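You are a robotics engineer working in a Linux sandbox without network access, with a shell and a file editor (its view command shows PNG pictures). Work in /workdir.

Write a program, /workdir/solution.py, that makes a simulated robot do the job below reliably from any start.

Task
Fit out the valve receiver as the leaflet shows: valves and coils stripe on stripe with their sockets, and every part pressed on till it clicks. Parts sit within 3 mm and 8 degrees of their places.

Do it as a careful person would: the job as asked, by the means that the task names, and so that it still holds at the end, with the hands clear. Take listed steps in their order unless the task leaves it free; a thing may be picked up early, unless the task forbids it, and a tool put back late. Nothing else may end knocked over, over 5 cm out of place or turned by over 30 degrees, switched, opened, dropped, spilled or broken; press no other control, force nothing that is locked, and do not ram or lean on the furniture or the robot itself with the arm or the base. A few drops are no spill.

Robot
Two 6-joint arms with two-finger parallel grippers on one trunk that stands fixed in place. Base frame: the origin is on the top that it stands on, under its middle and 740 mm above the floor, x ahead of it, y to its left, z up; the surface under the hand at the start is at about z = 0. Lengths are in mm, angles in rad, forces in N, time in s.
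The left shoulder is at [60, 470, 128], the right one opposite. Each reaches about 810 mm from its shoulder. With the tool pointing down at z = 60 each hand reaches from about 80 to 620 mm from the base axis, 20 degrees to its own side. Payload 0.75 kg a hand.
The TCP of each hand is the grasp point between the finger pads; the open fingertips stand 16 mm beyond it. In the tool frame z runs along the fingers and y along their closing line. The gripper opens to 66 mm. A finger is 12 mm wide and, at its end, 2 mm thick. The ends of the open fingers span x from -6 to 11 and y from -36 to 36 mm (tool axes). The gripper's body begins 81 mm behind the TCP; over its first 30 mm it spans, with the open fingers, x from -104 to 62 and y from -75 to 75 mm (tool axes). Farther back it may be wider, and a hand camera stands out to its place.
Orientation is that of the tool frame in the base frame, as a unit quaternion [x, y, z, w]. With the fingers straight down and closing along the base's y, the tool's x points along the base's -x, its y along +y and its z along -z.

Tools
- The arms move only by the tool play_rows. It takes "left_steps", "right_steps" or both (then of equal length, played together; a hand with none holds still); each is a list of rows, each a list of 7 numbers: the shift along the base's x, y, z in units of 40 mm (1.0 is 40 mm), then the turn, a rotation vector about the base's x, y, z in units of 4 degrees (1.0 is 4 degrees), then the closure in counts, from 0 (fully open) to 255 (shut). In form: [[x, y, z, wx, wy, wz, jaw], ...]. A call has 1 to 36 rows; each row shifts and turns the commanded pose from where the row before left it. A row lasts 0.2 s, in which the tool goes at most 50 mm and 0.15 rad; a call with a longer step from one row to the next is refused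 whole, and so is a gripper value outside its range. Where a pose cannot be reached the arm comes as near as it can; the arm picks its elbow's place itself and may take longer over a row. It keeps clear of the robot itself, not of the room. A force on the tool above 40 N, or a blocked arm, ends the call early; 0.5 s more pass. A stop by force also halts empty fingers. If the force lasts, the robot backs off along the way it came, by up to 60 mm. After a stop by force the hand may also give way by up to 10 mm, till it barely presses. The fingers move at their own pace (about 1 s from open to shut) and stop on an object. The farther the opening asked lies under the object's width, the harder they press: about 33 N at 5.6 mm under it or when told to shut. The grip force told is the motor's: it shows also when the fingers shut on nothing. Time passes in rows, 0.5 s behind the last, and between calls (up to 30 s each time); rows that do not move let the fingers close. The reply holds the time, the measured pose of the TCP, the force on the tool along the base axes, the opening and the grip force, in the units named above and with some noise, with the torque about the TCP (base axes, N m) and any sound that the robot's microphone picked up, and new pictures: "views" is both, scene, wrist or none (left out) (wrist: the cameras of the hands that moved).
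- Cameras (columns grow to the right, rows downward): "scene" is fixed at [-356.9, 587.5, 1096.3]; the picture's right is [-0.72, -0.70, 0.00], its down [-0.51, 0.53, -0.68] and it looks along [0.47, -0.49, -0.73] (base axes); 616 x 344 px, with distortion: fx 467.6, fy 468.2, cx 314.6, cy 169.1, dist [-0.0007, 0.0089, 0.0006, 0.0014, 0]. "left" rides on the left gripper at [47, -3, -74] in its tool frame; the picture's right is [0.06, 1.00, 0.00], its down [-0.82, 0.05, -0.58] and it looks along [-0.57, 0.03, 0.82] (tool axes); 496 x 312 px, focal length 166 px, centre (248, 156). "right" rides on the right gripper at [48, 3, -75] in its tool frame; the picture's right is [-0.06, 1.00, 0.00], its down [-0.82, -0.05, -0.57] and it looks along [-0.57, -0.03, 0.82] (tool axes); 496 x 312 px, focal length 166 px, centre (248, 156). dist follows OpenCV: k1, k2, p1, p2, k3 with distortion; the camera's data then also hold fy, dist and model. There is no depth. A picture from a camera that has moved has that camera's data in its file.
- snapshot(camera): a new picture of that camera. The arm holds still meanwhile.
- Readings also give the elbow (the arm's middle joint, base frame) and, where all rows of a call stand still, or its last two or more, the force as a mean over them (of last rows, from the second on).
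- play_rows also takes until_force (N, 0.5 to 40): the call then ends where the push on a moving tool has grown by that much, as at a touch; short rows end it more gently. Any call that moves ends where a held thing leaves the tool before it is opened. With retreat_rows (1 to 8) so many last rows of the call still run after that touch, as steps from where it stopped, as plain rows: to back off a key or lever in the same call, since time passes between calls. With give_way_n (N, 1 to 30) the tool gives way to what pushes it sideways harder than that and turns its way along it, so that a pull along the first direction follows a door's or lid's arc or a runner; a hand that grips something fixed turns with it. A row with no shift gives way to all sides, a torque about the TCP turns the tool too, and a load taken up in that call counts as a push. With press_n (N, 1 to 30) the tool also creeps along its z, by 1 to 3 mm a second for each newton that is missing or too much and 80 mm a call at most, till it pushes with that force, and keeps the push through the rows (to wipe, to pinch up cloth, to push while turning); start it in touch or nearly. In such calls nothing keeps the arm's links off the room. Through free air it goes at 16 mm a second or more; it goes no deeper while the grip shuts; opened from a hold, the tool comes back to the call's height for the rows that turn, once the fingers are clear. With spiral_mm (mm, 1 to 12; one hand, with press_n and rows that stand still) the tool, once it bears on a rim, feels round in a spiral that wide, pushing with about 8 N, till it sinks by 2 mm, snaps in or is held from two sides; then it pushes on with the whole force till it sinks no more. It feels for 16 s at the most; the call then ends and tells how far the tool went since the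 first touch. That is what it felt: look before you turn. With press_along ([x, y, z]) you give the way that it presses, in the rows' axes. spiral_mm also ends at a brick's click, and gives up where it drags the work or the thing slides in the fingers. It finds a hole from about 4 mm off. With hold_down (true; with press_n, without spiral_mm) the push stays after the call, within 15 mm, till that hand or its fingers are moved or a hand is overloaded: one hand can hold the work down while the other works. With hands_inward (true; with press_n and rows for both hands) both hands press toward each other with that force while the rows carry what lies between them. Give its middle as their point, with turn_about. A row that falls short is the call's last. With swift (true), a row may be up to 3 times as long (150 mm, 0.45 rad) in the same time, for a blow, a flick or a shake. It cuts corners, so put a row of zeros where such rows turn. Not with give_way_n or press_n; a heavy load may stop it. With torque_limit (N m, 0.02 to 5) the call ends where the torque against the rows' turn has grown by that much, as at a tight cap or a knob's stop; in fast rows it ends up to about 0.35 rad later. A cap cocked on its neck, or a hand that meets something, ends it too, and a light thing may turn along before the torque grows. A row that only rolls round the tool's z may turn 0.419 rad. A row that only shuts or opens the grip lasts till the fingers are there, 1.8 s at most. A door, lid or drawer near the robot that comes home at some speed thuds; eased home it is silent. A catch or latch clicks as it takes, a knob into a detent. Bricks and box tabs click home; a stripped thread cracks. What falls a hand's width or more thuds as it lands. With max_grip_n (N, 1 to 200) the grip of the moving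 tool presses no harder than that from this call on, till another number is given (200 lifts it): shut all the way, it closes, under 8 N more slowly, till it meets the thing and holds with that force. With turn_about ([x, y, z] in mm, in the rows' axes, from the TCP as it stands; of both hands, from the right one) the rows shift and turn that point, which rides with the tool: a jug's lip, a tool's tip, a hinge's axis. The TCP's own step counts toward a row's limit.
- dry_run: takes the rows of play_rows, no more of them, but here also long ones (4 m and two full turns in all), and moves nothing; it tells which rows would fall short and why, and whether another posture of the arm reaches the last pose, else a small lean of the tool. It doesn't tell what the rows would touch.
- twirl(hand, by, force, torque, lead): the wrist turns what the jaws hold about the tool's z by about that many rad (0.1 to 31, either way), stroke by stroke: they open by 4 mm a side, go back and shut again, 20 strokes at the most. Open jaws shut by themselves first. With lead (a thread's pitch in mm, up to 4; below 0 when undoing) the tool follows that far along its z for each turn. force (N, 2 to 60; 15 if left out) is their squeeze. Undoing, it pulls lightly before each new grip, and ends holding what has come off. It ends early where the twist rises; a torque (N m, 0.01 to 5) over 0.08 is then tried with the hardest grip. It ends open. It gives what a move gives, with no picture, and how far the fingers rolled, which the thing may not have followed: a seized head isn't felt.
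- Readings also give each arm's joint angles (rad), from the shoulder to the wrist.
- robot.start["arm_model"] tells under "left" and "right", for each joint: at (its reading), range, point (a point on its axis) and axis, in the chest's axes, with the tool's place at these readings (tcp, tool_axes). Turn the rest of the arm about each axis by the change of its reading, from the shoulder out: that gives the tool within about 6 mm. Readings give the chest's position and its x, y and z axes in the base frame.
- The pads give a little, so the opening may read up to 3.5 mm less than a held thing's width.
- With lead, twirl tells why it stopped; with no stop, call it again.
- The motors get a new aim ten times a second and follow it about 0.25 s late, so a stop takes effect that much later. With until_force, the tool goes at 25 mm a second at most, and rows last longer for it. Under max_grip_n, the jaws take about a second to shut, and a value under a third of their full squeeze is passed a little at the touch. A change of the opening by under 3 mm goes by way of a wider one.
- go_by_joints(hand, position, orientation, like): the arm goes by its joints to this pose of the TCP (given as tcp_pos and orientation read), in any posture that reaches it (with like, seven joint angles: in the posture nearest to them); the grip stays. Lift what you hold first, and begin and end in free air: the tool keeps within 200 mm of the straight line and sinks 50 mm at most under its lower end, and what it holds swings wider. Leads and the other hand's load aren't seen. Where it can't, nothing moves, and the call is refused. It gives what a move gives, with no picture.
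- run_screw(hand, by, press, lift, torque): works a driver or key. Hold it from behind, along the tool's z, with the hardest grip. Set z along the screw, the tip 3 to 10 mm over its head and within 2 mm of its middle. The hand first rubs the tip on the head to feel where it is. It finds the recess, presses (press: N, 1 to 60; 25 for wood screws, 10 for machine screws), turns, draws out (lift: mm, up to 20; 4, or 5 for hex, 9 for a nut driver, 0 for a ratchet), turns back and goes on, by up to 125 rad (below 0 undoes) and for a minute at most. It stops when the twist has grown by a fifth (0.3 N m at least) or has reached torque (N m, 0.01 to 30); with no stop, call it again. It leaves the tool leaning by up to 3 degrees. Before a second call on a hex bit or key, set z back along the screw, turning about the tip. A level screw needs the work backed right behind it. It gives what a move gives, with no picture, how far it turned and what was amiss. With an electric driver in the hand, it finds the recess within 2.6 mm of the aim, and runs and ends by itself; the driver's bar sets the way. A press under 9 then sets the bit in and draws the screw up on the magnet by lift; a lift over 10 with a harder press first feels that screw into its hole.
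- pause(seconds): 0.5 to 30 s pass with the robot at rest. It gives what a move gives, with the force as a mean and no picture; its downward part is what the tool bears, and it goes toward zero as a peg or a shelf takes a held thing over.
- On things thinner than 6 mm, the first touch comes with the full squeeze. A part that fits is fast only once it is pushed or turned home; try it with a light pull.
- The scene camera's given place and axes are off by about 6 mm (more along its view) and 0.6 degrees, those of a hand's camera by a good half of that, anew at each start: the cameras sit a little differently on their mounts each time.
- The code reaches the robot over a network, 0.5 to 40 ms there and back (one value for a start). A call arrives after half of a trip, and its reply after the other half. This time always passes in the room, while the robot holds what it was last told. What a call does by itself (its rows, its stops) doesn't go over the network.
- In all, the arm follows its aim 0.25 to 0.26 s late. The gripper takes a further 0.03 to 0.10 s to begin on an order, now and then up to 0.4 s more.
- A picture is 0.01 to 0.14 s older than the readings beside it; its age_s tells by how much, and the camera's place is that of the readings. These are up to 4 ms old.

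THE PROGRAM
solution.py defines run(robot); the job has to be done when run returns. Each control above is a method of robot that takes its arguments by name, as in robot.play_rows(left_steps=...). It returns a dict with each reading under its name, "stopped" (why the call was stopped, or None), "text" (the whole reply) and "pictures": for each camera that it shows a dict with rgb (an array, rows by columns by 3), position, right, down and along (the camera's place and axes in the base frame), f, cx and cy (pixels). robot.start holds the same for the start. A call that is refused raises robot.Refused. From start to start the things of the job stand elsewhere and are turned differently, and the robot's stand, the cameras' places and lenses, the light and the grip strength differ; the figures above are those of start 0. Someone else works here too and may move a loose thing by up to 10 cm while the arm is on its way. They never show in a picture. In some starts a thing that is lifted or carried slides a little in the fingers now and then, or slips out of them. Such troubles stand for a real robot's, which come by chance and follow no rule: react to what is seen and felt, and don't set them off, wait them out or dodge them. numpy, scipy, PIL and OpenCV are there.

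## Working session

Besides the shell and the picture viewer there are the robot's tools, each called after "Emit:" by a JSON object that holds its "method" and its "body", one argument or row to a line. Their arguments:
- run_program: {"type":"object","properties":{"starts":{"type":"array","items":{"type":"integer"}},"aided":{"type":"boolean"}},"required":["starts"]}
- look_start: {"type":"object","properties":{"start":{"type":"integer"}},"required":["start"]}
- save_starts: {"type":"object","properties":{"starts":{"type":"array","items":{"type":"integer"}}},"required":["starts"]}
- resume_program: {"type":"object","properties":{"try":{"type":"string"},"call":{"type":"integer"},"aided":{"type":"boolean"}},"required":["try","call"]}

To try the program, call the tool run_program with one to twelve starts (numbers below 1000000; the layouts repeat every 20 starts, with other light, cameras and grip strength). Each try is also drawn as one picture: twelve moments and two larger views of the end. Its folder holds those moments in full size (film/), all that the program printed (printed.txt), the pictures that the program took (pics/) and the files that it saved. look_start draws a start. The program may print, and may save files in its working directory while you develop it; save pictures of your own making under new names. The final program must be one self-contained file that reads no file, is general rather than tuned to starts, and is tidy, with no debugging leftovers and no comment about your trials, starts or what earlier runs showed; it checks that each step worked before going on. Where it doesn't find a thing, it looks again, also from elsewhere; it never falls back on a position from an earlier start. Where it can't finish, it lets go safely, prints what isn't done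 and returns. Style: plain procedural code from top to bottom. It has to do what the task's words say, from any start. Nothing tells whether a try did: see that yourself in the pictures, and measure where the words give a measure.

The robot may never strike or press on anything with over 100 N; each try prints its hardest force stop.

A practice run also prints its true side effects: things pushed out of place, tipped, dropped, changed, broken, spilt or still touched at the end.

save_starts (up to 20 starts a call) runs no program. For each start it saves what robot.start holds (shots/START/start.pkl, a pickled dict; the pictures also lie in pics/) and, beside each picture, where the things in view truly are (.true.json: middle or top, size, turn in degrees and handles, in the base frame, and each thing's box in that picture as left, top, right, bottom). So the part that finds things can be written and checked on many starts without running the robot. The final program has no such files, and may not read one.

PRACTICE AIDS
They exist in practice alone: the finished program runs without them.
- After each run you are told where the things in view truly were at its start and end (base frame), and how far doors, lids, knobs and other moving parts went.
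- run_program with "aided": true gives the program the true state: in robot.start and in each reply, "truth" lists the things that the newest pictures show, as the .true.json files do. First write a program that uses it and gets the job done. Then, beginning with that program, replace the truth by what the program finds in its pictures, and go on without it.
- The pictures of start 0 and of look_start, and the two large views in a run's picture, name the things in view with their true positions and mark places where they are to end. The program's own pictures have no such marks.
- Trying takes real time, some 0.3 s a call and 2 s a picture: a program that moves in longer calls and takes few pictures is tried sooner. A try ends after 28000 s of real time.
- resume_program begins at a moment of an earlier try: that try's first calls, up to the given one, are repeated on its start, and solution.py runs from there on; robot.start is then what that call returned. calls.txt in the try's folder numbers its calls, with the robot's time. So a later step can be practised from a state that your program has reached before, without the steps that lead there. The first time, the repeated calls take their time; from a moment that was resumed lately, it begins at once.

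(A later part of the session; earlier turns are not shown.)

```bash
cd /workdir; cat src/10_geometry.py src/20_things.py
```

```text
"""Fits out the valve receiver: valves, cans, coils, crystals and knobs, in the leaflet's order."""
from types import SimpleNamespace as Record

import cv2
import numpy as np

# ---------------------------------------------------------------- poses

UP = np.array([0.0, 0.0, 1.0])


def pose(rotation=np.eye(3), position=(0, 0, 0)):
    m = np.zeros(np.broadcast_shapes(rotation.shape[:-2], np.shape(position)[:-1]) + (4, 4))
    m[..., :3, :3], m[..., :3, 3], m[..., 3, 3] = rotation, position, 1
    return m


def shift(x, y, z):
    return pose(position=(x, y, z))


def turn(vector):
    return cv2.Rodrigues(np.asarray(vector, float))[0]


def turn_vector(rotation):
    sine = np.array([rotation[2, 1] - rotation[1, 2], rotation[0, 2] - rotation[2, 0],
                     rotation[1, 0] - rotation[0, 1]]) / 2
    size, cosine = np.linalg.norm(sine), (np.trace(rotation) - 1) / 2
    if cosine < -0.99:
        return cv2.Rodrigues(np.ascontiguousarray(rotation))[0].ravel()
    return sine * np.arctan2(size, cosine) / max(size, 1e-12)


def plane_turn(a, i, j):
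    m = np.zeros(np.shape(a) + (3, 3)) + np.eye(3)
    m[..., i, i], m[..., i, j], m[..., j, i], m[..., j, j] = np.cos(a), -np.sin(a), np.sin(a), np.cos(a)
    return m


def rx(a):
    return plane_turn(a, 1, 2)


def ry(a):
    return plane_turn(a, 2, 0)


def rz(a):
    return plane_turn(a, 0, 1)


def inverse(m):
    back = np.swapaxes(m[..., :3, :3], -1, -2)
    return pose(back, -(back @ m[..., :3, 3:])[..., 0])


def apply(m, points):
    origin = m[..., :3, 3] if np.ndim(points) == 1 else m[..., None, :3, 3]
    return np.asarray(points) @ np.swapaxes(m[..., :3, :3], -1, -2) + origin


def nudged(m, step):
    """m turned about its own origin by step[:3] and shifted by step[3:], in the outer axes."""
    return pose(turn(step[:3]) @ m[:3, :3], m[:3, 3] + step[3:])


def difference(a, b):
    """The step for which nudged(b, step) is a."""
    return np.r_[turn_vector(a[:3, :3] @ b[:3, :3].T), a[:3, 3] - b[:3, 3]]


def raised(m, height):
    return shift(0, 0, height) @ m


def unit(v):
    return v / np.maximum(np.linalg.norm(v, axis=-1, keepdims=True), 1e-12)


def wrap(a):
    return (a + np.pi) % (2 * np.pi) - np.pi


def leaning(heading, lean):
    """Tool axes: fingers down, then leant towards the heading with the camera underneath (degrees)."""
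    return rz(np.radians(heading)) @ ry(np.pi - np.radians(lean))


# ---------------------------------------------------------------- solids

GLASS, MIRROR = (115, 120, 118), (125, 125, 125)


def tinted(colour):
    return colour + 0.4 * (GLASS - colour)


def box(x0, x1, y0, y1, z0, z1, side=(0, 0, 0), top=None):
    return Record(round=False, pose=shift((x0 + x1) / 2, (y0 + y1) / 2, (z0 + z1) / 2),
                  size=np.array([x1 - x0, y1 - y0, z1 - z0]) / 2, side=side, top=top or side)


def cone(x, y, z0, z1, r0, r1, side=(0, 0, 0), top=None):
    return Record(round=True, pose=shift(x, y, z0), size=np.array([z1 - z0, r0, r1], float),
                  side=side, top=top or side)


def placed(m, solids):
    return [Record(round=s.round, pose=m @ s.pose, size=s.size, side=s.side, top=s.top) for s in solids]


def bounds(s):
    """Middle and radius of a ball round the solid."""
    if s.round:
        return s.pose[:3, 3] + s.pose[:3, 2] * s.size[0] / 2, np.hypot(s.size[0] / 2, s.size[1:].max())
    return s.pose[:3, 3], np.linalg.norm(s.size)


def distance(solids, points, far=40.0):
    """Signed distance of each point from the nearest solid, up to far."""
    best = np.full(len(points), far)
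    if not len(points):
        return best
    low, high = points.min(0) - far, points.max(0) + far
    for s in solids:
        middle, radius = bounds(s)
        if (middle + radius < low).any() or (middle - radius > high).any():
            continue
        p = (points - s.pose[:3, 3]) @ s.pose[:3, :3]
        if s.round:
            height, r0, r1 = s.size
            radius = r0 + (r1 - r0) * np.clip(p[:, 2] / height, 0, 1)
            out = np.stack([np.hypot(p[:, 0], p[:, 1]) - radius, np.abs(p[:, 2] - height / 2) - height / 2])
        else:
            out = (np.abs(p) - s.size).T
        best = np.minimum(best, np.sqrt((np.maximum(out, 0) ** 2).sum(0)) + np.minimum(out.max(0), 0))
    return best


def ray_hits(s, origin, rays):
    """Distance along each ray to the solid, and whether it meets an end face."""
    o = (origin - s.pose[:3, 3]) @ s.pose[:3, :3]
    d = rays @ s.pose[:3, :3]
    d = np.where(np.abs(d) < 1e-9, 1e-9, d)
    if not s.round:
        entry = (-np.sign(d) * s.size - o) / d
        near, far = entry.max(1), ((np.sign(d) * s.size - o) / d).min(1)
        return np.where((near < far) & (near > 0), near, np.inf), entry.argmax(1) == 2
    height, r0, r1 = s.size
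    slope = (r1 - r0) / height
    radius = r0 + slope * o[2]
    a = d[:, 0] ** 2 + d[:, 1] ** 2 - (slope * d[:, 2]) ** 2
    b = o[0] * d[:, 0] + o[1] * d[:, 1] - radius * slope * d[:, 2]
    root = b * b - a * (o[0] ** 2 + o[1] ** 2 - radius ** 2)
    wall = (-b - np.sqrt(np.maximum(root, 0))) / np.where(np.abs(a) < 1e-12, 1e-12, a)
    z = o[2] + wall * d[:, 2]
    wall = np.where((root > 0) & (z >= 0) & (z <= height) & (wall > 0), wall, np.inf)
    upward = d[:, 2] > 0
    end = (np.where(upward, 0, height) - o[2]) / d[:, 2]
    inside = np.hypot(o[0] + end * d[:, 0], o[1] + end * d[:, 1]) <= np.where(upward, r0, r1)
    end = np.where(inside & (end > 0), end, np.inf)
    return np.minimum(wall, end), end < wall


def cast(solids, origin, rays):
    """Distance, index and colour of the first opaque solid that each ray meets, and whether glass is before it."""
    depth, index, colour = np.full(len(rays), np.inf), np.full(len(rays), -1), np.full((len(rays), 3), 110.0)
    glass = depth.copy()
    for i, s in enumerate(solids):
        middle, radius = bounds(s)
        to = middle - origin
        spare = to @ to - radius ** 2
        near = np.nonzero(rays @ to > np.sqrt(spare))[0] if spare > 0 else np.arange(len(rays))
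        if len(near) and s.side is GLASS:
            glass[near] = np.minimum(glass[near], ray_hits(s, origin, rays[near])[0])
        elif len(near):
            t, end = ray_hits(s, origin, rays[near])
            first = t < depth[near]
            near = near[first]
            depth[near], index[near] = t[first], i
            colour[near] = np.where(end[first, None], s.top, s.side)
    return depth, index, np.where((glass < depth)[:, None], tinted(colour), colour), glass < depth


def outline(s, origin, spacing):
    """Points and tangents along the edges of the solid as seen from origin, spacing (rad) apart."""
    o = (origin - s.pose[:3, 3]) @ s.pose[:3, :3]
    step = np.clip(spacing * np.linalg.norm(o), 0.5, 12)
    lines, points, tangents = [], [np.zeros((0, 3))], [np.zeros((0, 3))]
    if s.round:
        height, r0, r1 = s.size
        for z, r in ((0, r0), (height, r1))[int(height < 1):]:
            a = np.linspace(0, 2 * np.pi, int(np.clip(2 * np.pi * r / step, 6, 64)), endpoint=False)
            points.append(np.stack([r * np.cos(a), r * np.sin(a), z + 0 * a], 1))
            tangents.append(np.stack([-np.sin(a), np.cos(a), 0 * a], 1))
        cosine = (r0 + (r1 - r0) * o[2] / height) / max(np.hypot(o[0], o[1]), 1e-6)
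        for sign in (-1, 1) if abs(cosine) < 1 else ():
            out = rz(np.arctan2(o[1], o[0]) + sign * np.arccos(cosine))[:, 0]
            lines.append((out * r0, out * r1 + UP * height))
    else:
        for along, b, c in ((0, 1, 2), (1, 2, 0), (2, 0, 1)):
            for sb, sc in ((-1, -1), (-1, 1), (1, -1), (1, 1)):
                if o[b] * sb > s.size[b] or o[c] * sc > s.size[c]:
                    middle, half = np.zeros(3), np.eye(3)[along] * s.size[along]
                    middle[b], middle[c] = sb * s.size[b], sc * s.size[c]
                    lines.append((middle - half, middle + half))
    for a, b in lines:
        count = int(min(np.linalg.norm(b - a) / step, 60))
        if count:
            points.append(a + (np.arange(count)[:, None] + 0.5) / count * (b - a))
            tangents.append(np.tile(unit(b - a), (count, 1)))
    return apply(s.pose, np.vstack(points)), np.vstack(tangents) @ s.pose[:3, :3].T


def skin(s, step):
    """Points spread over the surface of the solid."""
    if s.round:
        height, r0, r1 = s.size
        a = np.linspace(0, 2 * np.pi, 12, endpoint=False)
        rings = [np.stack([r * np.cos(a), r * np.sin(a), t * height + 0 * a], 1)
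                 for t in np.linspace(0, 1, int(height / step) + 2) for r in [r0 + (r1 - r0) * t]]
        return apply(s.pose, np.vstack(rings + [[0, 0, 0], [0, 0, height]]))
    grid = np.stack(np.meshgrid(*[np.linspace(-h, h, int(2 * h / step) + 2) for h in s.size]), -1).reshape(-1, 3)
    return apply(s.pose, grid[(np.abs(grid) > s.size - 1e-6).any(1)])


# ---------------------------------------------------------------- the receiver on its work board

BOARD_TOP, DECK, SOCKET_TOP, HOLDER_TOP, RING_TOP = 9.0, 59.0, 74.0, 71.3, 24.0
SOCKETS = {"V1": (432.6, 53.4), "RED": (432.6, -11.4), "V2": (432.6, -76.2),
           "GREEN": (374.1, 21.0), "OUTPUT": (371.9, -49.8), "RECT": (365.8, -120.7)}
HOLDERS = {"BLUE": (311.2, -23.6), "YELLOW": (311.2, -80.3)}
SHAFTS = {"GAIN": (315.3, 49.3), "TUNE": (315.3, -165.3)}
RINGS = [(368.6, 128.3), (368.6, 194.1), (368.6, -252.3), (368.6, -319.1), (472.7, -250.2), (472.7, -316.9)]
SLOTS = [(272.6, -319.3), (272.6, -252.5)]
TABLE = [box(-150, 900, -900, 900, -40, 0, (165, 158, 140))]


def receiver():
    """The board with its rings and slots, and the bare chassis."""
    wood, wood_side = (145, 114, 80), (60, 46, 33)
    solids = [box(214, 534, -354, 226, 0, BOARD_TOP, (110, 85, 58), (58, 80, 100)),
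              box(285.5, 461.6, -209.5, 81.7, BOARD_TOP, DECK, (54, 60, 61), (98, 103, 99)),
              box(396.8, 456.5, -203.2, -133.5, DECK, 120.5, (25, 25, 25), (42, 42, 42)),
              cone(357.6, -189.4, DECK, 102, 13.2, 13.2, (75, 75, 73), (125, 125, 122)),
              box(216.1, 225.8, -120, -10, BOARD_TOP, BOARD_TOP + 0.2, (185, 185, 175))]
    for x, y in SOCKETS.values():
        solids += [cone(x, y, DECK, SOCKET_TOP, 17.5, 17.5, (32, 21, 16), (70, 48, 40)),
                   cone(x, y, SOCKET_TOP, SOCKET_TOP + 0.1, 4, 4, (10, 8, 8)),
                   cone(x - 14.1, y, SOCKET_TOP, SOCKET_TOP + 0.2, 2.2, 2.2, (190, 185, 175)),
                   box(x - 17.9, x - 17, y - 1.6, y + 1.6, DECK + 1.5, SOCKET_TOP - 1.2, (140, 138, 130))]
    for (x, y), label in zip(HOLDERS.values(), ((48, 66, 115), (165, 128, 45))):
        solids += [box(x - 7.6, x + 7.6, y - 15.1, y + 15.1, DECK, HOLDER_TOP, (105, 100, 90), (215, 212, 197)),
                   box(x - 17, x - 11.4, y - 15, y + 15, DECK, DECK + 0.2, label)]
    for x, y in SHAFTS.values():
        solids += [cone(x, y, DECK, DECK + 4.3, 6.4, 6.4, (55, 46, 27), (110, 86, 40)),
                   cone(x, y, DECK + 4.3, DECK + 20.7, 3, 3, (72, 68, 60), (135, 135, 133))]
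    for x, y in RINGS:
        solids += [cone(x, y, BOARD_TOP, RING_TOP, 15.1, 15.1, wood_side, wood),
                   cone(x, y, RING_TOP, RING_TOP + 0.1, 11.4, 11.4, (45, 41, 35))]
    for x, y in SLOTS:
        solids += [box(x + d - 3.4, x + d + 3.4, y - 15.1, y + 15.1, BOARD_TOP, 20.2, wood_side, wood)
                   for d in (-5.4, 5.4)]
    return solids


RECEIVER = receiver()


# ---------------------------------------------------------------- the parts: foot at the origin, stripe towards -y

BLACK, STEEL, WHITE, COPPER = (32, 31, 30), (140, 140, 138), (200, 200, 190), (100, 50, 18)


def lathe(profile, side, top=None):
    return [cone(0, 0, z0, z1, r0, r1, side, top) for (z0, r0), (z1, r1) in zip(profile, profile[1:]) if z1 > z0]


def octal_base(radius, colour):
    return lathe([(14.7, radius), (30.6, radius)], colour) + lathe([(1, 3.7), (14.7, 3.7)], colour)


def electrodes(low, high, width, depth, mica):
    discs = [cone(0, 0, z - 0.2, z + 0.2, mica, mica, (95, 95, 92)) for z in (low, high)]
    return discs + [box(-width / 2, width / 2, -depth / 2, depth / 2, low, high, (35, 35, 37))]


def new_kind(name, solids, hull, holds, **traits):
    """holds: heights and widths at which to grip. entry: the way from the first touch to the seat. stripe: its radius.
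    symmetry: the turn after which it fits again. bite: how far the fingertips may pass its axis when it lies."""
    points = np.vstack([skin(s, 12) for s in hull])
    usual = dict(stripe=None, symmetry=360, turn_step=15, stands=True, entry=13, bite=12, best_slant=24, best_height=21,
                 length=points[:, 2].max(), widest=2 * points[:, 0].max(), lying=points[:, 1].max())
    return Record(name=name, solids=solids, hull=hull, points=points, holds=holds, **{**usual, **traits})


def small_valve():
    solids = (octal_base(15.25, BLACK) + lathe([(30.6, 14.2), (70.8, 14.1), (75.5, 12.8)], GLASS)
              + electrodes(41.2, 66.5, 12.7, 7, 9) + lathe([(75.5, 12.7), (79.6, 9.3), (82.1, 3.7)], (60, 62, 63)))
    hull = lathe([(0, 10), (14, 10), (14, 15), (30, 15), (30, 14), (72, 14), (82, 7)], BLACK)
    return new_kind("small valve", solids, hull, [(23, 30), (38, 28), (52, 28), (65, 28)], stripe=15.7)


def tall_valve():
    bulb = [(30.6, 15.3), (50, 20), (64, 22.2), (78, 20), (91, 15.3), (102, 14.4)]
    solids = (octal_base(16.6, (75, 36, 28)) + lathe(bulb, GLASS) + electrodes(40.8, 82.2, 20, 10, 13.1)
              + lathe([(102, 14.3), (109, 10.5), (112, 5)], (60, 62, 63)))
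    hull = lathe([(0, 10), (14, 10), (14, 16.5), (34, 16.5)] + bulb[1:] + [(112, 8)], BLACK)
    return new_kind("tall valve", solids, hull, [(23, 33), (64, 44), (96, 29.5)], stripe=17)


def metal_valve():
    body = [(30.6, 16.5), (33.7, 16.5), (33.7, 12.9), (81, 12.9), (84.3, 10.8)]
    hull = lathe([(0, 10), (14, 10), (14, 15), (30.6, 15)] + body, BLACK)
    return new_kind("black metal valve", octal_base(15.3, BLACK) + lathe(body, BLACK), hull,
                    [(22, 30.3), (46, 26), (60, 26), (73, 26)], stripe=15.7)


def coil(name, colour, winding):
    solids = (octal_base(15.3, colour) + lathe([(30.6, 15), (78, 15), (78, 16.8), (80.3, 16.8)], colour)
              + lathe([(z, 15.4) for z in winding], COPPER))
    hull = lathe([(0, 10), (14, 10), (14, 15), (77, 15), (77, 16.5), (80, 16.5)], BLACK)
    return new_kind(name, solids, hull, [(23, 30), (37, 30), (52, 30), (66, 30)], stripe=15.7)


def crystal(name, colour):
    solids = [box(-10.1, 10.1, -4.8, 4.8, 10.2, 38.8, colour), box(-7.8, 7.8, -5, 5, 16.4, 35.1, MIRROR)]
    solids += [cone(x, 0, 0.3, 10.2, 0.8, 0.8, MIRROR) for x in (-6.2, 6.2)]
    return new_kind(name, solids, [solids[0], box(-7, 7, -2, 2, 0, 10)], [(18, 20), (24, 20), (31, 20)],
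                    symmetry=180, turn_step=90, stands=False, entry=9, bite=3.2, best_slant=45, best_height=24)


def can():
    solids = lathe([(0, 21.1), (91.5, 21.1), (93, 19.5)], MIRROR)
    return new_kind("screening can", solids, solids, [(22, 42), (38, 42), (54, 42), (70, 42)], symmetry=15, entry=86,
                    best_slant=32, best_height=50)


def knob():
    body = lathe([(0, 15), (17, 14.7), (21, 12.3)], BLACK)
    return new_kind("fluted knob", body + lathe([(21, 8.5), (21.2, 8.5)], STEEL), body, [(10, 30)], symmetry=15,
                    entry=16, best_slant=20, best_height=7)


KINDS = {kind.name: kind for kind in (
    small_valve(), can(), coil("green coil", (28, 85, 42), (37.5, 47)), coil("red coil", (140, 36, 32), (37.2, 55.2)),
    metal_valve(), tall_valve(), crystal("yellow crystal", (140, 108, 25)), crystal("blue crystal", (30, 44, 100)),
    knob())}

# the leaflet's steps: which kind goes where, and how high its foot then is
STEPS = [("small valve", SOCKETS["V1"], 61), ("small valve", SOCKETS["V2"], 61),
         ("screening can", SOCKETS["V1"], 59), ("screening can", SOCKETS["V2"], 59),
         ("red coil", SOCKETS["RED"], 61), ("green coil", SOCKETS["GREEN"], 61),
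         ("tall valve", SOCKETS["OUTPUT"], 61), ("black metal valve", SOCKETS["RECT"], 61),
         ("yellow crystal", HOLDERS["YELLOW"], 62.3), ("blue crystal", HOLDERS["BLUE"], 62.3),
         ("fluted knob", SHAFTS["GAIN"], 64), ("fluted knob", SHAFTS["TUNE"], 64)]


def new_part(kind, m):
    return Record(kind=kind, pose=m, stripe=0.0, evidence=np.zeros(360), views=[], hand=None, seated=False,
                  lost=False, share=0.0, failures=[])
```

```bash
cd /workdir; cat src/30_arms.py src/40_cameras.py
```

```text
# ---------------------------------------------------------------- arms

SHOULDERS = {"left": np.array([60.0, 470, 128]), "right": np.array([60.0, -470, 128])}
UPPER_ARM, FOREARM, HAND_LENGTH = np.array([59.55, 0, 300]), 300.0, 199.75
JOINT_LOW = np.array([-2.6, -1.7, 0.42, -2.9, 0.3, -2.95])
JOINT_HIGH = np.array([2.6, 1.17, 2.75, 2.9, 2.13, 2.95])
JOINT_PLAY = np.array([0.004, 0.014, 0.009, 0.004, 0.0045, 0.0045])
FULL_OPENING = 66.0
HAND_BODY = [box(-32, 30, -75, 75, -116, -81), box(34, 62, -14, 14, -97, -71),
             box(-110, -58, -22, 22, -146, -97), box(-38, 38, -38, 38, -215, -116)]
BODY_POINTS = np.vstack([skin(s, 22) for s in HAND_BODY])
# cross-sections of a finger: z, x from and to, y from and to beyond half the opening
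FINGER = np.array([[16, -3, 10, 0, 2.5], [8, -6, 11, 0.7, 5.5], [0, -8, 13, 1.5, 9], [-12, -12, 15, 2.7, 14],
                   [-26, -16, 18, 4, 19.5], [-39, -21, 21, 5.5, 25], [-48, -25, 27, 6.5, 27],
                   [-58, -25, 25, 7.5, 28], [-70, -23, 21, 8, 28]])
FINGER_POINTS = np.array([(x, y, z) for z, x0, x1, y0, y1 in FINGER for x in (x0, (x0 + x1) / 2, x1)
                          for y in (y0, y1)])

robot = None
world = Record(reading={}, sounds=[], hands={}, parts=[], heights=None)


def forward(side, q):
    upper = rz(q[..., 0]) @ ry(q[..., 1])
    fore = upper @ ry(q[..., 2])
    rotation = fore @ rz(q[..., 3]) @ ry(q[..., 4]) @ rz(q[..., 5])
    return pose(rotation, SHOULDERS[side] + upper @ UPPER_ARM + fore[..., 2] * FOREARM + rotation[..., 2] * HAND_LENGTH)


def backward(side, m):
    """Joint angles (elbow up) for tool poses; the elbow is straight where the arm is too short."""
    x, y, z = np.moveaxis(m[..., :3, 3] - HAND_LENGTH * m[..., :3, 2] - SHOULDERS[side], -1, 0)
    upper, offset = np.linalg.norm(UPPER_ARM), np.arctan2(UPPER_ARM[0], UPPER_ARM[2])
    cosine = np.clip((x * x + y * y + z * z - upper ** 2 - FOREARM ** 2) / (2 * upper * FOREARM), -1, 1)
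    waist, bend = np.arctan2(y, x), np.arccos(cosine)
    shoulder = np.arctan2(np.hypot(x, y), z) - offset - np.arctan2(FOREARM * np.sin(bend), upper + FOREARM * cosine)
    w = ry(-shoulder - bend - offset) @ rz(-waist) @ m[..., :3, :3]
    return np.stack([waist, shoulder, bend + offset, np.arctan2(w[..., 1, 2], w[..., 0, 2]),
                     np.arccos(np.clip(w[..., 2, 2], -1, 1)), np.arctan2(w[..., 2, 1], -w[..., 2, 0])], -1)


def read_pose(side):
    quaternion = unit(np.array(world.reading[side + "_orientation"]))
    half = np.arctan2(np.linalg.norm(quaternion[:3]), quaternion[3])
    return pose(turn(2 * half * unit(quaternion[:3])), world.reading[side + "_tcp_pos"])


def jacobian(side, q):
    """How the tool is nudged by each joint."""
    upper, fore = rz(q[0]) @ ry(q[1]), rz(q[0]) @ ry(q[1] + q[2])
    tip = forward(side, q)
    axes = np.array([UP, upper[:, 1], upper[:, 1], fore[:, 2], (fore @ rz(q[3]))[:, 1], tip[:3, 2]])
    wrist = tip[:3, 3] - HAND_LENGTH * tip[:3, 2]
    points = np.array([SHOULDERS[side]] * 2 + [SHOULDERS[side] + upper @ UPPER_ARM] + [wrist] * 3)
    return np.vstack([axes.T, np.cross(axes, tip[:3, 3] - points).T])


def read_joints(hand):
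    """The joint angles, refined by the more exact reading of the tool's position."""
    q = np.array(world.reading[hand.side + "_joint angles"])[[0, 1, 3, 4, 5, 6]]
    if hand.side == "left":
        q = q * [-1, 1, 1, -1, 1, -1]
    weight = np.array([1, 1, 1, 0.008, 0.008, 0.008])
    slope = jacobian(hand.side, q) * weight[:, None]
    miss = difference(read_pose(hand.side), forward(hand.side, q)) * weight
    return q + np.linalg.solve(slope.T @ slope + np.eye(6), slope.T @ miss)


def opening(hand):
    return world.reading[hand.side + "_gripper_width"]


def base_error(hand, errors):
    return nudged(shift(*SHOULDERS[hand.side]), errors[6:12]) @ shift(*-SHOULDERS[hand.side])


def tool_at(hand, q, errors=None):
    """Where the tool truly is at these readings. errors: of the joints, the arm's base and the camera's mount."""
    errors = hand.errors if errors is None else errors
    return base_error(hand, errors) @ forward(hand.side, q + errors[:6])


def tool(hand):
    return tool_at(hand, read_joints(hand))


def mount(hand, errors=None):
    return nudged(hand.mount, (hand.errors if errors is None else errors)[12:])


def joints_for(hand, m):
    """The readings at which the tool truly is at m."""
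    return backward(hand.side, inverse(base_error(hand, hand.errors)) @ m) - hand.errors[:6]


def leeway(q):
    """How far the joints are from the nearest end of their ranges."""
    return np.minimum(q - JOINT_LOW, JOINT_HIGH - q).min(-1)


def finger_points(width):
    one = FINGER_POINTS + np.multiply.outer(width, [[0, 0.5, 0]])
    return np.concatenate([one, one * [1, -1, 1]], -2)


def jaw_count(width):
    return float(np.clip(255 * (1 - width / FULL_OPENING), 0, 255))


def take_reply(reply):
    world.reading = {**world.reading, "stopped": None, **reply}
    world.sounds += str(reply.get("heard") or "").split(",")
    return world.reading


def play(hand, rows, **options):
    return take_reply(robot.play_rows(**{hand.side + "_steps": rows}, **options))


def drive(hand, path, rest=0, **options):
    """Plays a path of joint readings, leading each joint by its play so that friction does not hold it back."""
    q = read_joints(hand)
    for start in range(0, len(path), 32):
        before, slack, rows = q, hand.slack, []
        aim = forward(hand.side, q + slack)
        for target in path[start:start + 32]:
            moving = np.abs(target - q) > 0.0006
            slack = np.where(moving, np.sign(target - q) * JOINT_PLAY, slack)
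            q = np.where(moving, target, q)
            step = difference(forward(hand.side, q + slack), aim)
            aim = forward(hand.side, q + slack)
            count = int(max(np.linalg.norm(step[:3]) / 0.148, np.linalg.norm(step[3:]) / 49.5)) + 1
            rows += [[*step[3:] / 40 / count, *np.degrees(step[:3]) / 4 / count, hand.jaw]] * count
        rows += [[0, 0, 0, 0, 0, 0, hand.jaw]] * rest * (start + 32 >= len(path))
        for first in range(0, len(rows), 36):
            if play(hand, rows[first:first + 36], **options)["stopped"]:
                break
        reached = read_joints(hand)
        hand.slack = np.where(np.abs(reached - before) > 0.03, slack,
                              np.clip(slack + q - reached, -1.2 * JOINT_PLAY, 1.2 * JOINT_PLAY))
        if world.reading["stopped"]:
            return False
        q = reached
    return True


def line_path(hand, start, goal, step=25.0):
    """Joint readings along a straight line of the tool, or None if the arm cannot follow it."""
    change = difference(goal, start)
    count = int(max(np.linalg.norm(change[3:]) / step, np.linalg.norm(change[:3]) / (0.004 * step))) + 1
    path = joints_for(hand, np.array([nudged(start, change * i / count) for i in range(count + 1)]))
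    return list(path[1:]) if leeway(path[1:]).min() > 0 and np.abs(np.diff(path, axis=0)).max() < 0.6 else None


def joint_path(hand, start, goal):
    poses = forward(hand.side, np.linspace(start, goal, 7))
    steps = np.array([difference(a, b) for a, b in zip(poses, poses[1:])])
    count = int(6 * max(np.linalg.norm(steps[:, :3], axis=1).max() / 0.13,
                        np.linalg.norm(steps[:, 3:], axis=1).max() / 42)) + 1
    return list(np.linspace(start, goal, count + 1)[1:])


def nudge(hand, steps, **options):
    """Plays steps of the tool, each a turn and a shift in the base's axes."""
    return play(hand, [[*step[3:] / 40, *np.degrees(step[:3]) / 4, hand.jaw] for step in steps], **options)


def outward(hand):
    return unit((read_pose(hand.side)[:3, 3] - SHOULDERS[hand.side]) * [1, 1, 0])


def swoop(hand, goal, height=24.0, sway=5.0):
    """Rises and comes down again on goal. Coming the same way each time, the joints' friction repeats itself."""
    change = difference(goal, tool(hand))
    rise, aside = np.r_[0, 0, 0, UP * height], np.r_[0, 0, 0, np.cross(UP, outward(hand)) * sway]
    count = int(max(np.linalg.norm(change[:3]) / 0.12, np.linalg.norm(change[3:]) / 30)) + 1
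    nudge(hand, [rise] + [(change + aside) / count] * count + [-aside - rise / 4] + [-rise / 4] * 3 + [0 * rise])
    hand.slack = JOINT_PLAY * np.clip(np.linalg.solve(jacobian(hand.side, read_joints(hand)), -rise) / JOINT_PLAY, -1, 1)


def set_opening(hand, width, **options):
    hand.jaw = jaw_count(width)
    play(hand, [[0, 0, 0, 0, 0, 0, hand.jaw]] * 2, **options)


# ---------------------------------------------------------------- pictures and edges

FOCAL, CENTRE, WIDTH, HEIGHT = 166.0, np.array([247.5, 155.5]), 496, 312
# straight stretches of the outline of the finger on the +y side, with the finger to their one side
FINGER_RIM = np.array([[[0.4, 0, 15.5], [7.2, 0.1, 15.7]], [[8.9, 3.2, 13.9], [15.3, 15.5, -16.4]],
                       [[24.8, 10.5, -44], [26, 23.4, -44.1]], [[-22, 5.9, -43.4], [-2.1, 0.3, 12.7]],
                       [[10.3, 6.1, -41.9], [8.7, 5.8, -34.9]], [[17.8, 7.4, -51.3], [10.8, 6.8, -43.8]],
                       [[3.5, 7.4, -56.3], [14.9, 7.6, -56.1]]])


def project(camera, points):
    p = (np.asarray(points) - camera[:3, 3]) @ camera[:3, :3]
    return p[..., :2] / np.maximum(p[..., 2:], 1e-3) * FOCAL + CENTRE


def rays_of(camera, pixels):
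    return unit(np.concatenate([(pixels - CENTRE) / FOCAL, np.ones(pixels.shape[:-1] + (1,))], -1) @ camera[:3, :3].T)


def log_colour(rgb):
    return np.log(np.asarray(rgb, np.float32) + 20)


def sample(image, pixels):
    flat = np.clip(pixels, -9, 9999).astype(np.float32).reshape(-1, 2)
    if not len(flat):
        return np.zeros(pixels.shape[:-1] + image.shape[2:], image.dtype)
    grid = np.vstack([flat, np.zeros((-len(flat) % 256, 2), np.float32)]).reshape(-1, 256, 2)
    values = cv2.remap(image, grid, None, cv2.INTER_LINEAR, borderMode=cv2.BORDER_REPLICATE)
    return values.reshape((-1,) + image.shape[2:])[:len(flat)].reshape(pixels.shape[:-1] + image.shape[2:])


def finger_mask(camera_mount, width, margin=2):
    """1 where the picture shows a finger, and along the picture's border."""
    mask = np.zeros((HEIGHT, WIDTH), np.uint8)
    corners = np.array([[(x, y + width / 2, z) for x in (x0, x1) for y in (y0, y1)] for z, x0, x1, y0, y1 in FINGER])
    corners[0, :, 0] += [2, 2, -1, -1]
    corners[1:3, :, 0] += [2, 2, -1, -1]
    for sign in (-1, 1):
        for pair in zip(corners, corners[1:]):
            pixels = np.clip(project(camera_mount, np.vstack(pair) * [1, sign, 1]), -3000, 3000)
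            cv2.fillConvexPoly(mask, cv2.convexHull(np.rint(pixels).astype(np.int32)), 1)
    mask = cv2.dilate(mask, np.ones((2 * margin + 1,) * 2))
    mask[:2] = mask[-2:] = mask[:, :2] = mask[:, -2:] = 1
    return mask.astype(np.float32)


def model_edges(own, others, camera, mask, spacing=3.0):
    """The visible edge points of own, their outward normals in the picture, and what lies inside and outside."""
    origin = camera[:3, 3]
    pieces = [outline(s, origin, spacing / FOCAL) for s in own]
    points, tangents = np.vstack([p[0] for p in pieces]), np.vstack([p[1] for p in pieces])
    owner = np.concatenate([np.full(len(p[0]), i) for i, p in enumerate(pieces)])
    pixels = project(camera, points)
    keep = ((points - origin) @ camera[:3, 2] > 15) & (sample(mask, pixels) < 0.1)
    points, tangents, owner, pixels = points[keep], tangents[keep], owner[keep], pixels[keep]
    normals = unit(project(camera, points + 0.1 * tangents) - pixels)[:, ::-1] * [-1, 1]
    rays = rays_of(camera, np.vstack([pixels, pixels - 0.8 * normals, pixels + 0.8 * normals]))
    depth, index, colour, glassy = (a.reshape((3, len(points)) + a.shape[1:]) for a in cast(own + others, origin, rays))
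    clear, shiny = np.array([(s.side is GLASS, s.side is MIRROR) for s in own])[owner].T
    flip, i = np.where(clear, glassy[2], index[2] == owner), np.arange(len(points))
    inner, outer = (1 + flip, i), (2 - flip, i)
    foreign = (index[outer] < 0) | (index[outer] >= len(own))
    stark = np.linalg.norm(log_colour(colour[1]) - log_colour(colour[2]), axis=1) > 0.1
    keep = np.where(clear, glassy[inner] & ~glassy[outer] & (index[1] == index[2]) & foreign,
                    (index[inner] == owner) & (foreign | stark | shiny & (index[1] != index[2])))
    keep &= depth[0] > np.linalg.norm(points - origin, axis=1) - 1
    edges = dict(points=points, normals=np.where(flip[:, None], -normals, normals), inner=colour[inner],
                 outer=colour[outer], foreign=foreign, clear=clear, shiny=shiny, owner=owner)
    return Record(**{name: values[keep] for name, values in edges.items()})


def find_edges(image, pixels, edges, reach):
    """Offset along each normal to the edge that is most like the expected one, a weight for it, and how well such an
    edge would show there. What lies behind the model is taken from the picture."""
    offsets = np.arange(-reach - 2.5, reach + 2.51, 0.5)
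    profile = sample(image, pixels[:, None] + offsets[None, :, None] * edges.normals[:, None])
    logs, behind, offsets = log_colour(profile), profile[:, 8:], offsets[4:-4]
    contrast, change = logs[:, 6:-2] - logs[:, 2:-6], profile[:, 5:-3] - profile[:, 3:-5]
    steps = (np.where(edges.foreign[:, None, None], logs[:, 8:], log_colour(edges.outer)[:, None])
             - log_colour(np.where(edges.clear[:, None, None], tinted(behind), edges.inner[:, None])))
    steps = np.where(edges.shiny[:, None, None], 0.45 * unit(contrast), steps)
    size, wanted = np.linalg.norm(steps, axis=2), unit(steps)
    along, slope = (contrast * wanted).sum(2), (change * wanted).sum(2)
    fit = along - 0.5 * np.sqrt(np.maximum((contrast ** 2).sum(2) - along ** 2, 0))
    likeness = np.minimum(fit / (0.5 * np.maximum(size, 0.25)), 1.2)
    peak = (slope[:, 1:-1] >= slope[:, :-2]) & (slope[:, 1:-1] > slope[:, 2:])
    score = peak * likeness[:, 1:-1] * np.exp(-(offsets[1:-1] / reach) ** 2)
    i, k = np.arange(len(pixels)), score.argmax(1) + 1
    a, b, c = slope[i, k - 1], slope[i, k], slope[i, k + 1]
    found = offsets[k] + 0.5 * np.clip(0.5 * (a - c) / np.minimum(a - 2 * b + c, -1e-6), -1, 1)
    weight = np.clip(2 * likeness[i, k] - 0.4, 0, 1) * (score.max(1) > 0)
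    return found, weight, np.maximum(np.clip(size[:, len(offsets) // 2] / 0.35, 0, 1) ** 2, weight)


def edge_motion(camera, points, normals, pivot):
    """How far each edge point moves along its normal when it is nudged about the pivot."""
    p = (points - camera[:3, 3]) @ camera[:3, :3]
    slope = np.c_[normals, -(normals * p[:, :2]).sum(1) / p[:, 2]] * FOCAL / p[:, 2:] @ camera[:3, :3].T
    return np.c_[np.cross(points - pivot, slope), slope]


def robust_step(motion, found, weight, reach, stiffness, strain):
    """The step that best explains the edge offsets, against a spring that is already strained."""
    step = np.zeros(motion.shape[1])
    for _ in range(4):
        trust = weight / (1 + ((found - motion @ step) / (0.3 * reach)) ** 2) ** 2
        information = motion.T @ (motion * trust[:, None])
        step = np.linalg.solve(information + stiffness, motion.T @ (trust * found) - stiffness @ strain)
    return step, trust, information


def coarse_turn(image, pixels, edges, reach):
    """The turn of the camera, up to reach degrees, that lays the most model edges on edges of the picture."""
    soft = cv2.GaussianBlur(log_colour(image), (0, 0), 1.2)
    gradient = np.dstack([cv2.Sobel(soft, -1, 1, 0), cv2.Sobel(soft, -1, 0, 1)]) / 8
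    some = slice(None, None, len(pixels) // 300 + 1)
    steps, normals = (log_colour(edges.outer) - log_colour(edges.inner))[some], edges.normals[some]
    wanted = (np.c_[steps * normals[:, :1], steps * normals[:, 1:]] / (0.2 * (steps ** 2).sum(1) + 0.004)[:, None])
    rays = rays_of(np.eye(4), pixels[some])
    pans = np.radians(np.arange(-reach, reach + 0.01, 0.7))
    best = (-1, None)
    for roll in np.radians(np.arange(-reach, reach + 0.01, 1.5)):
        turns = np.array([turn((a, b, roll)) for a in pans for b in pans])
        spots = np.rint(project(np.eye(4), np.einsum("rij,nj->rni", turns, rays))).astype(int)
        seen = gradient[np.clip(spots[..., 1], 0, HEIGHT - 1), np.clip(spots[..., 0], 0, WIDTH - 1)]
        scores = np.clip(np.einsum("rnk,nk->rn", seen, wanted.astype(np.float32)), -0.3, 1).mean(1)
        best = max(best, (scores.max(), turns[scores.argmax()].T), key=lambda pair: pair[0])
    return best[1]


# ---------------------------------------------------------------- calibration

def new_hand(side):
    picture = robot.start["pictures"][side]
    camera = pose(turn(turn_vector(np.c_[picture["right"], picture["down"], picture["along"]])), picture["position"])
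    spread = np.r_[np.radians([1.0, 1.0, 1.0, 3.0, 2.0, 4.0]), np.radians([0.8, 0.8, 0.1]), [4, 4, 4],
                   np.radians([0.4, 0.4, 0.4]), [4, 3, 4]]
    return Record(side=side, mount=inverse(read_pose(side)) @ camera, errors=np.zeros(18),
                  covariance=np.diag(spread ** 2), slack=np.zeros(6), jaw=0.0, held=None)


def learn(hand, sensitivity, innovation, noise):
    """One Kalman update of the hand's errors."""
    gain = hand.covariance @ sensitivity.T @ np.linalg.inv(sensitivity @ hand.covariance @ sensitivity.T + noise)
    hand.errors = hand.errors + gain @ innovation
    hand.covariance = (np.eye(18) - gain @ sensitivity) @ hand.covariance


def calibrate_mount(hand, rgb):
    """Finds how the camera sits on the hand from the outline of the open fingers."""
    image = rgb.astype(np.float32)
    along = FINGER_RIM[:, 1] - FINGER_RIM[:, 0]
    points = (FINGER_RIM[:, :1] + np.linspace(0, 1, 12)[:, None] * along[:, None]).reshape(-1, 3)
    points, along = points + [0, FULL_OPENING / 2, 0], np.repeat(along, 12, 0)
    points, along = np.vstack([points, points * [1, -1, 1]]), np.vstack([along, along * [-1, 1, -1]])
    stiffness, fits = np.diag([1e4] * 3 + [0.05] * 3), []
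    for start in [(0, 0, 0)] + [tuple(7 * sign * axis) for axis in np.eye(3) for sign in (-1, 1)]:
        camera = shift(*start) @ hand.mount
        for reach in (20, 14, 9, 6, 4, 2):
            pixels = project(camera, points)
            normals = unit(project(camera, points + 0.01 * along) - pixels)[:, ::-1] * [1, -1]
            edges = Record(normals=normals, inner=0 * normals[:, :1] + BLACK, outer=0 * normals[:, :1] + (85, 85, 85),
                           **dict.fromkeys(("foreign", "clear", "shiny"), np.zeros(len(points), bool)))
            found, weight, _ = find_edges(image, pixels, edges, reach)
            weight = weight * ((pixels > 2) & (pixels < [WIDTH - 3, HEIGHT - 3])).all(1)
            step, trust, information = robust_step(-edge_motion(camera, points, normals, camera[:3, 3]), found,
                                                   weight, reach, stiffness, difference(camera, hand.mount))
            camera = nudged(camera, step)
        fits.append((trust.mean(), camera, information))
    quality, camera, information = max(fits, key=lambda fit: fit[0])
    if quality > 0.35:
        noise = 3 * np.linalg.inv(information + stiffness) + np.diag([0.002] * 3 + [0.3] * 3) ** 2
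        learn(hand, np.eye(18)[12:], difference(camera, mount(hand)), noise)
    return quality


def locate_camera(hand, rgb, solids):
    """The view of this picture, with the camera's pose fitted to the receiver; the hand learns from the fit."""
    q = read_joints(hand)
    expected = tool_at(hand, q) @ mount(hand)
    sensitivity = np.stack([difference(tool_at(hand, q, e) @ mount(hand, e), expected) / 1e-4
                            for e in hand.errors + 1e-4 * np.eye(18)], 1)
    scatter = np.diag([0.002] * 3 + [0.6] * 3) ** 2
    doubt = sensitivity @ hand.covariance @ sensitivity.T + scatter
    view = Record(rgb=rgb, image=rgb.astype(np.float32), camera=expected, hand=hand, quality=0.0, width=opening(hand),
                  joints=q, mount=mount(hand), mask=finger_mask(mount(hand), opening(hand)))
    mask = view.mask
    if hand.held is not None:
        mask = mask.copy()
        pixels = project(mount(hand), apply(hand.grip, hand.held.kind.points))
        hull = cv2.convexHull(np.rint(np.clip(pixels, -3000, 3000)).astype(np.int32))
        cv2.fillConvexPoly(mask, hull, 1)
        cv2.polylines(mask, [hull], True, 1, 9)
    camera, stiffness = expected, np.linalg.inv(2 * doubt)
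    edges = model_edges(RECEIVER, solids + TABLE, camera, mask)
    if len(edges.points) < 60:
        return view
    blur = np.degrees(np.sqrt(np.diag(doubt)[:3].max() + np.diag(doubt)[3:].max() / 200 ** 2))
    reaches = (3, 2, 1.5)
    if blur > 0.5:
        camera = camera @ pose(coarse_turn(view.image, project(camera, edges.points), edges, min(9, 1 + 2.5 * blur)))
        reaches = (6, 5, 4, 3, 2, 1.5)
    for reach in reaches:
        if reach in (6, 4):
            edges = model_edges(RECEIVER, solids + TABLE, camera, mask)
        found, weight, _ = find_edges(view.image, project(camera, edges.points), edges, reach)
        step, trust, information = robust_step(-edge_motion(camera, edges.points, edges.normals, camera[:3, 3]),
                                               found, weight, reach, stiffness, difference(camera, expected))
        camera = nudged(camera, step)
    view.quality = trust.mean() if len(trust) else 0.0
    if view.quality > 0.25 and trust.sum() > 40:
        view.camera = camera
        learn(hand, sensitivity, difference(camera, expected), scatter + 4 * np.linalg.inv(information + stiffness))
        view.mount = mount(hand)
    return view


def look(hand):
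    picture = take_reply(robot.snapshot(camera=hand.side))["pictures"][hand.side]
    return locate_camera(hand, picture["rgb"], part_solids())
```

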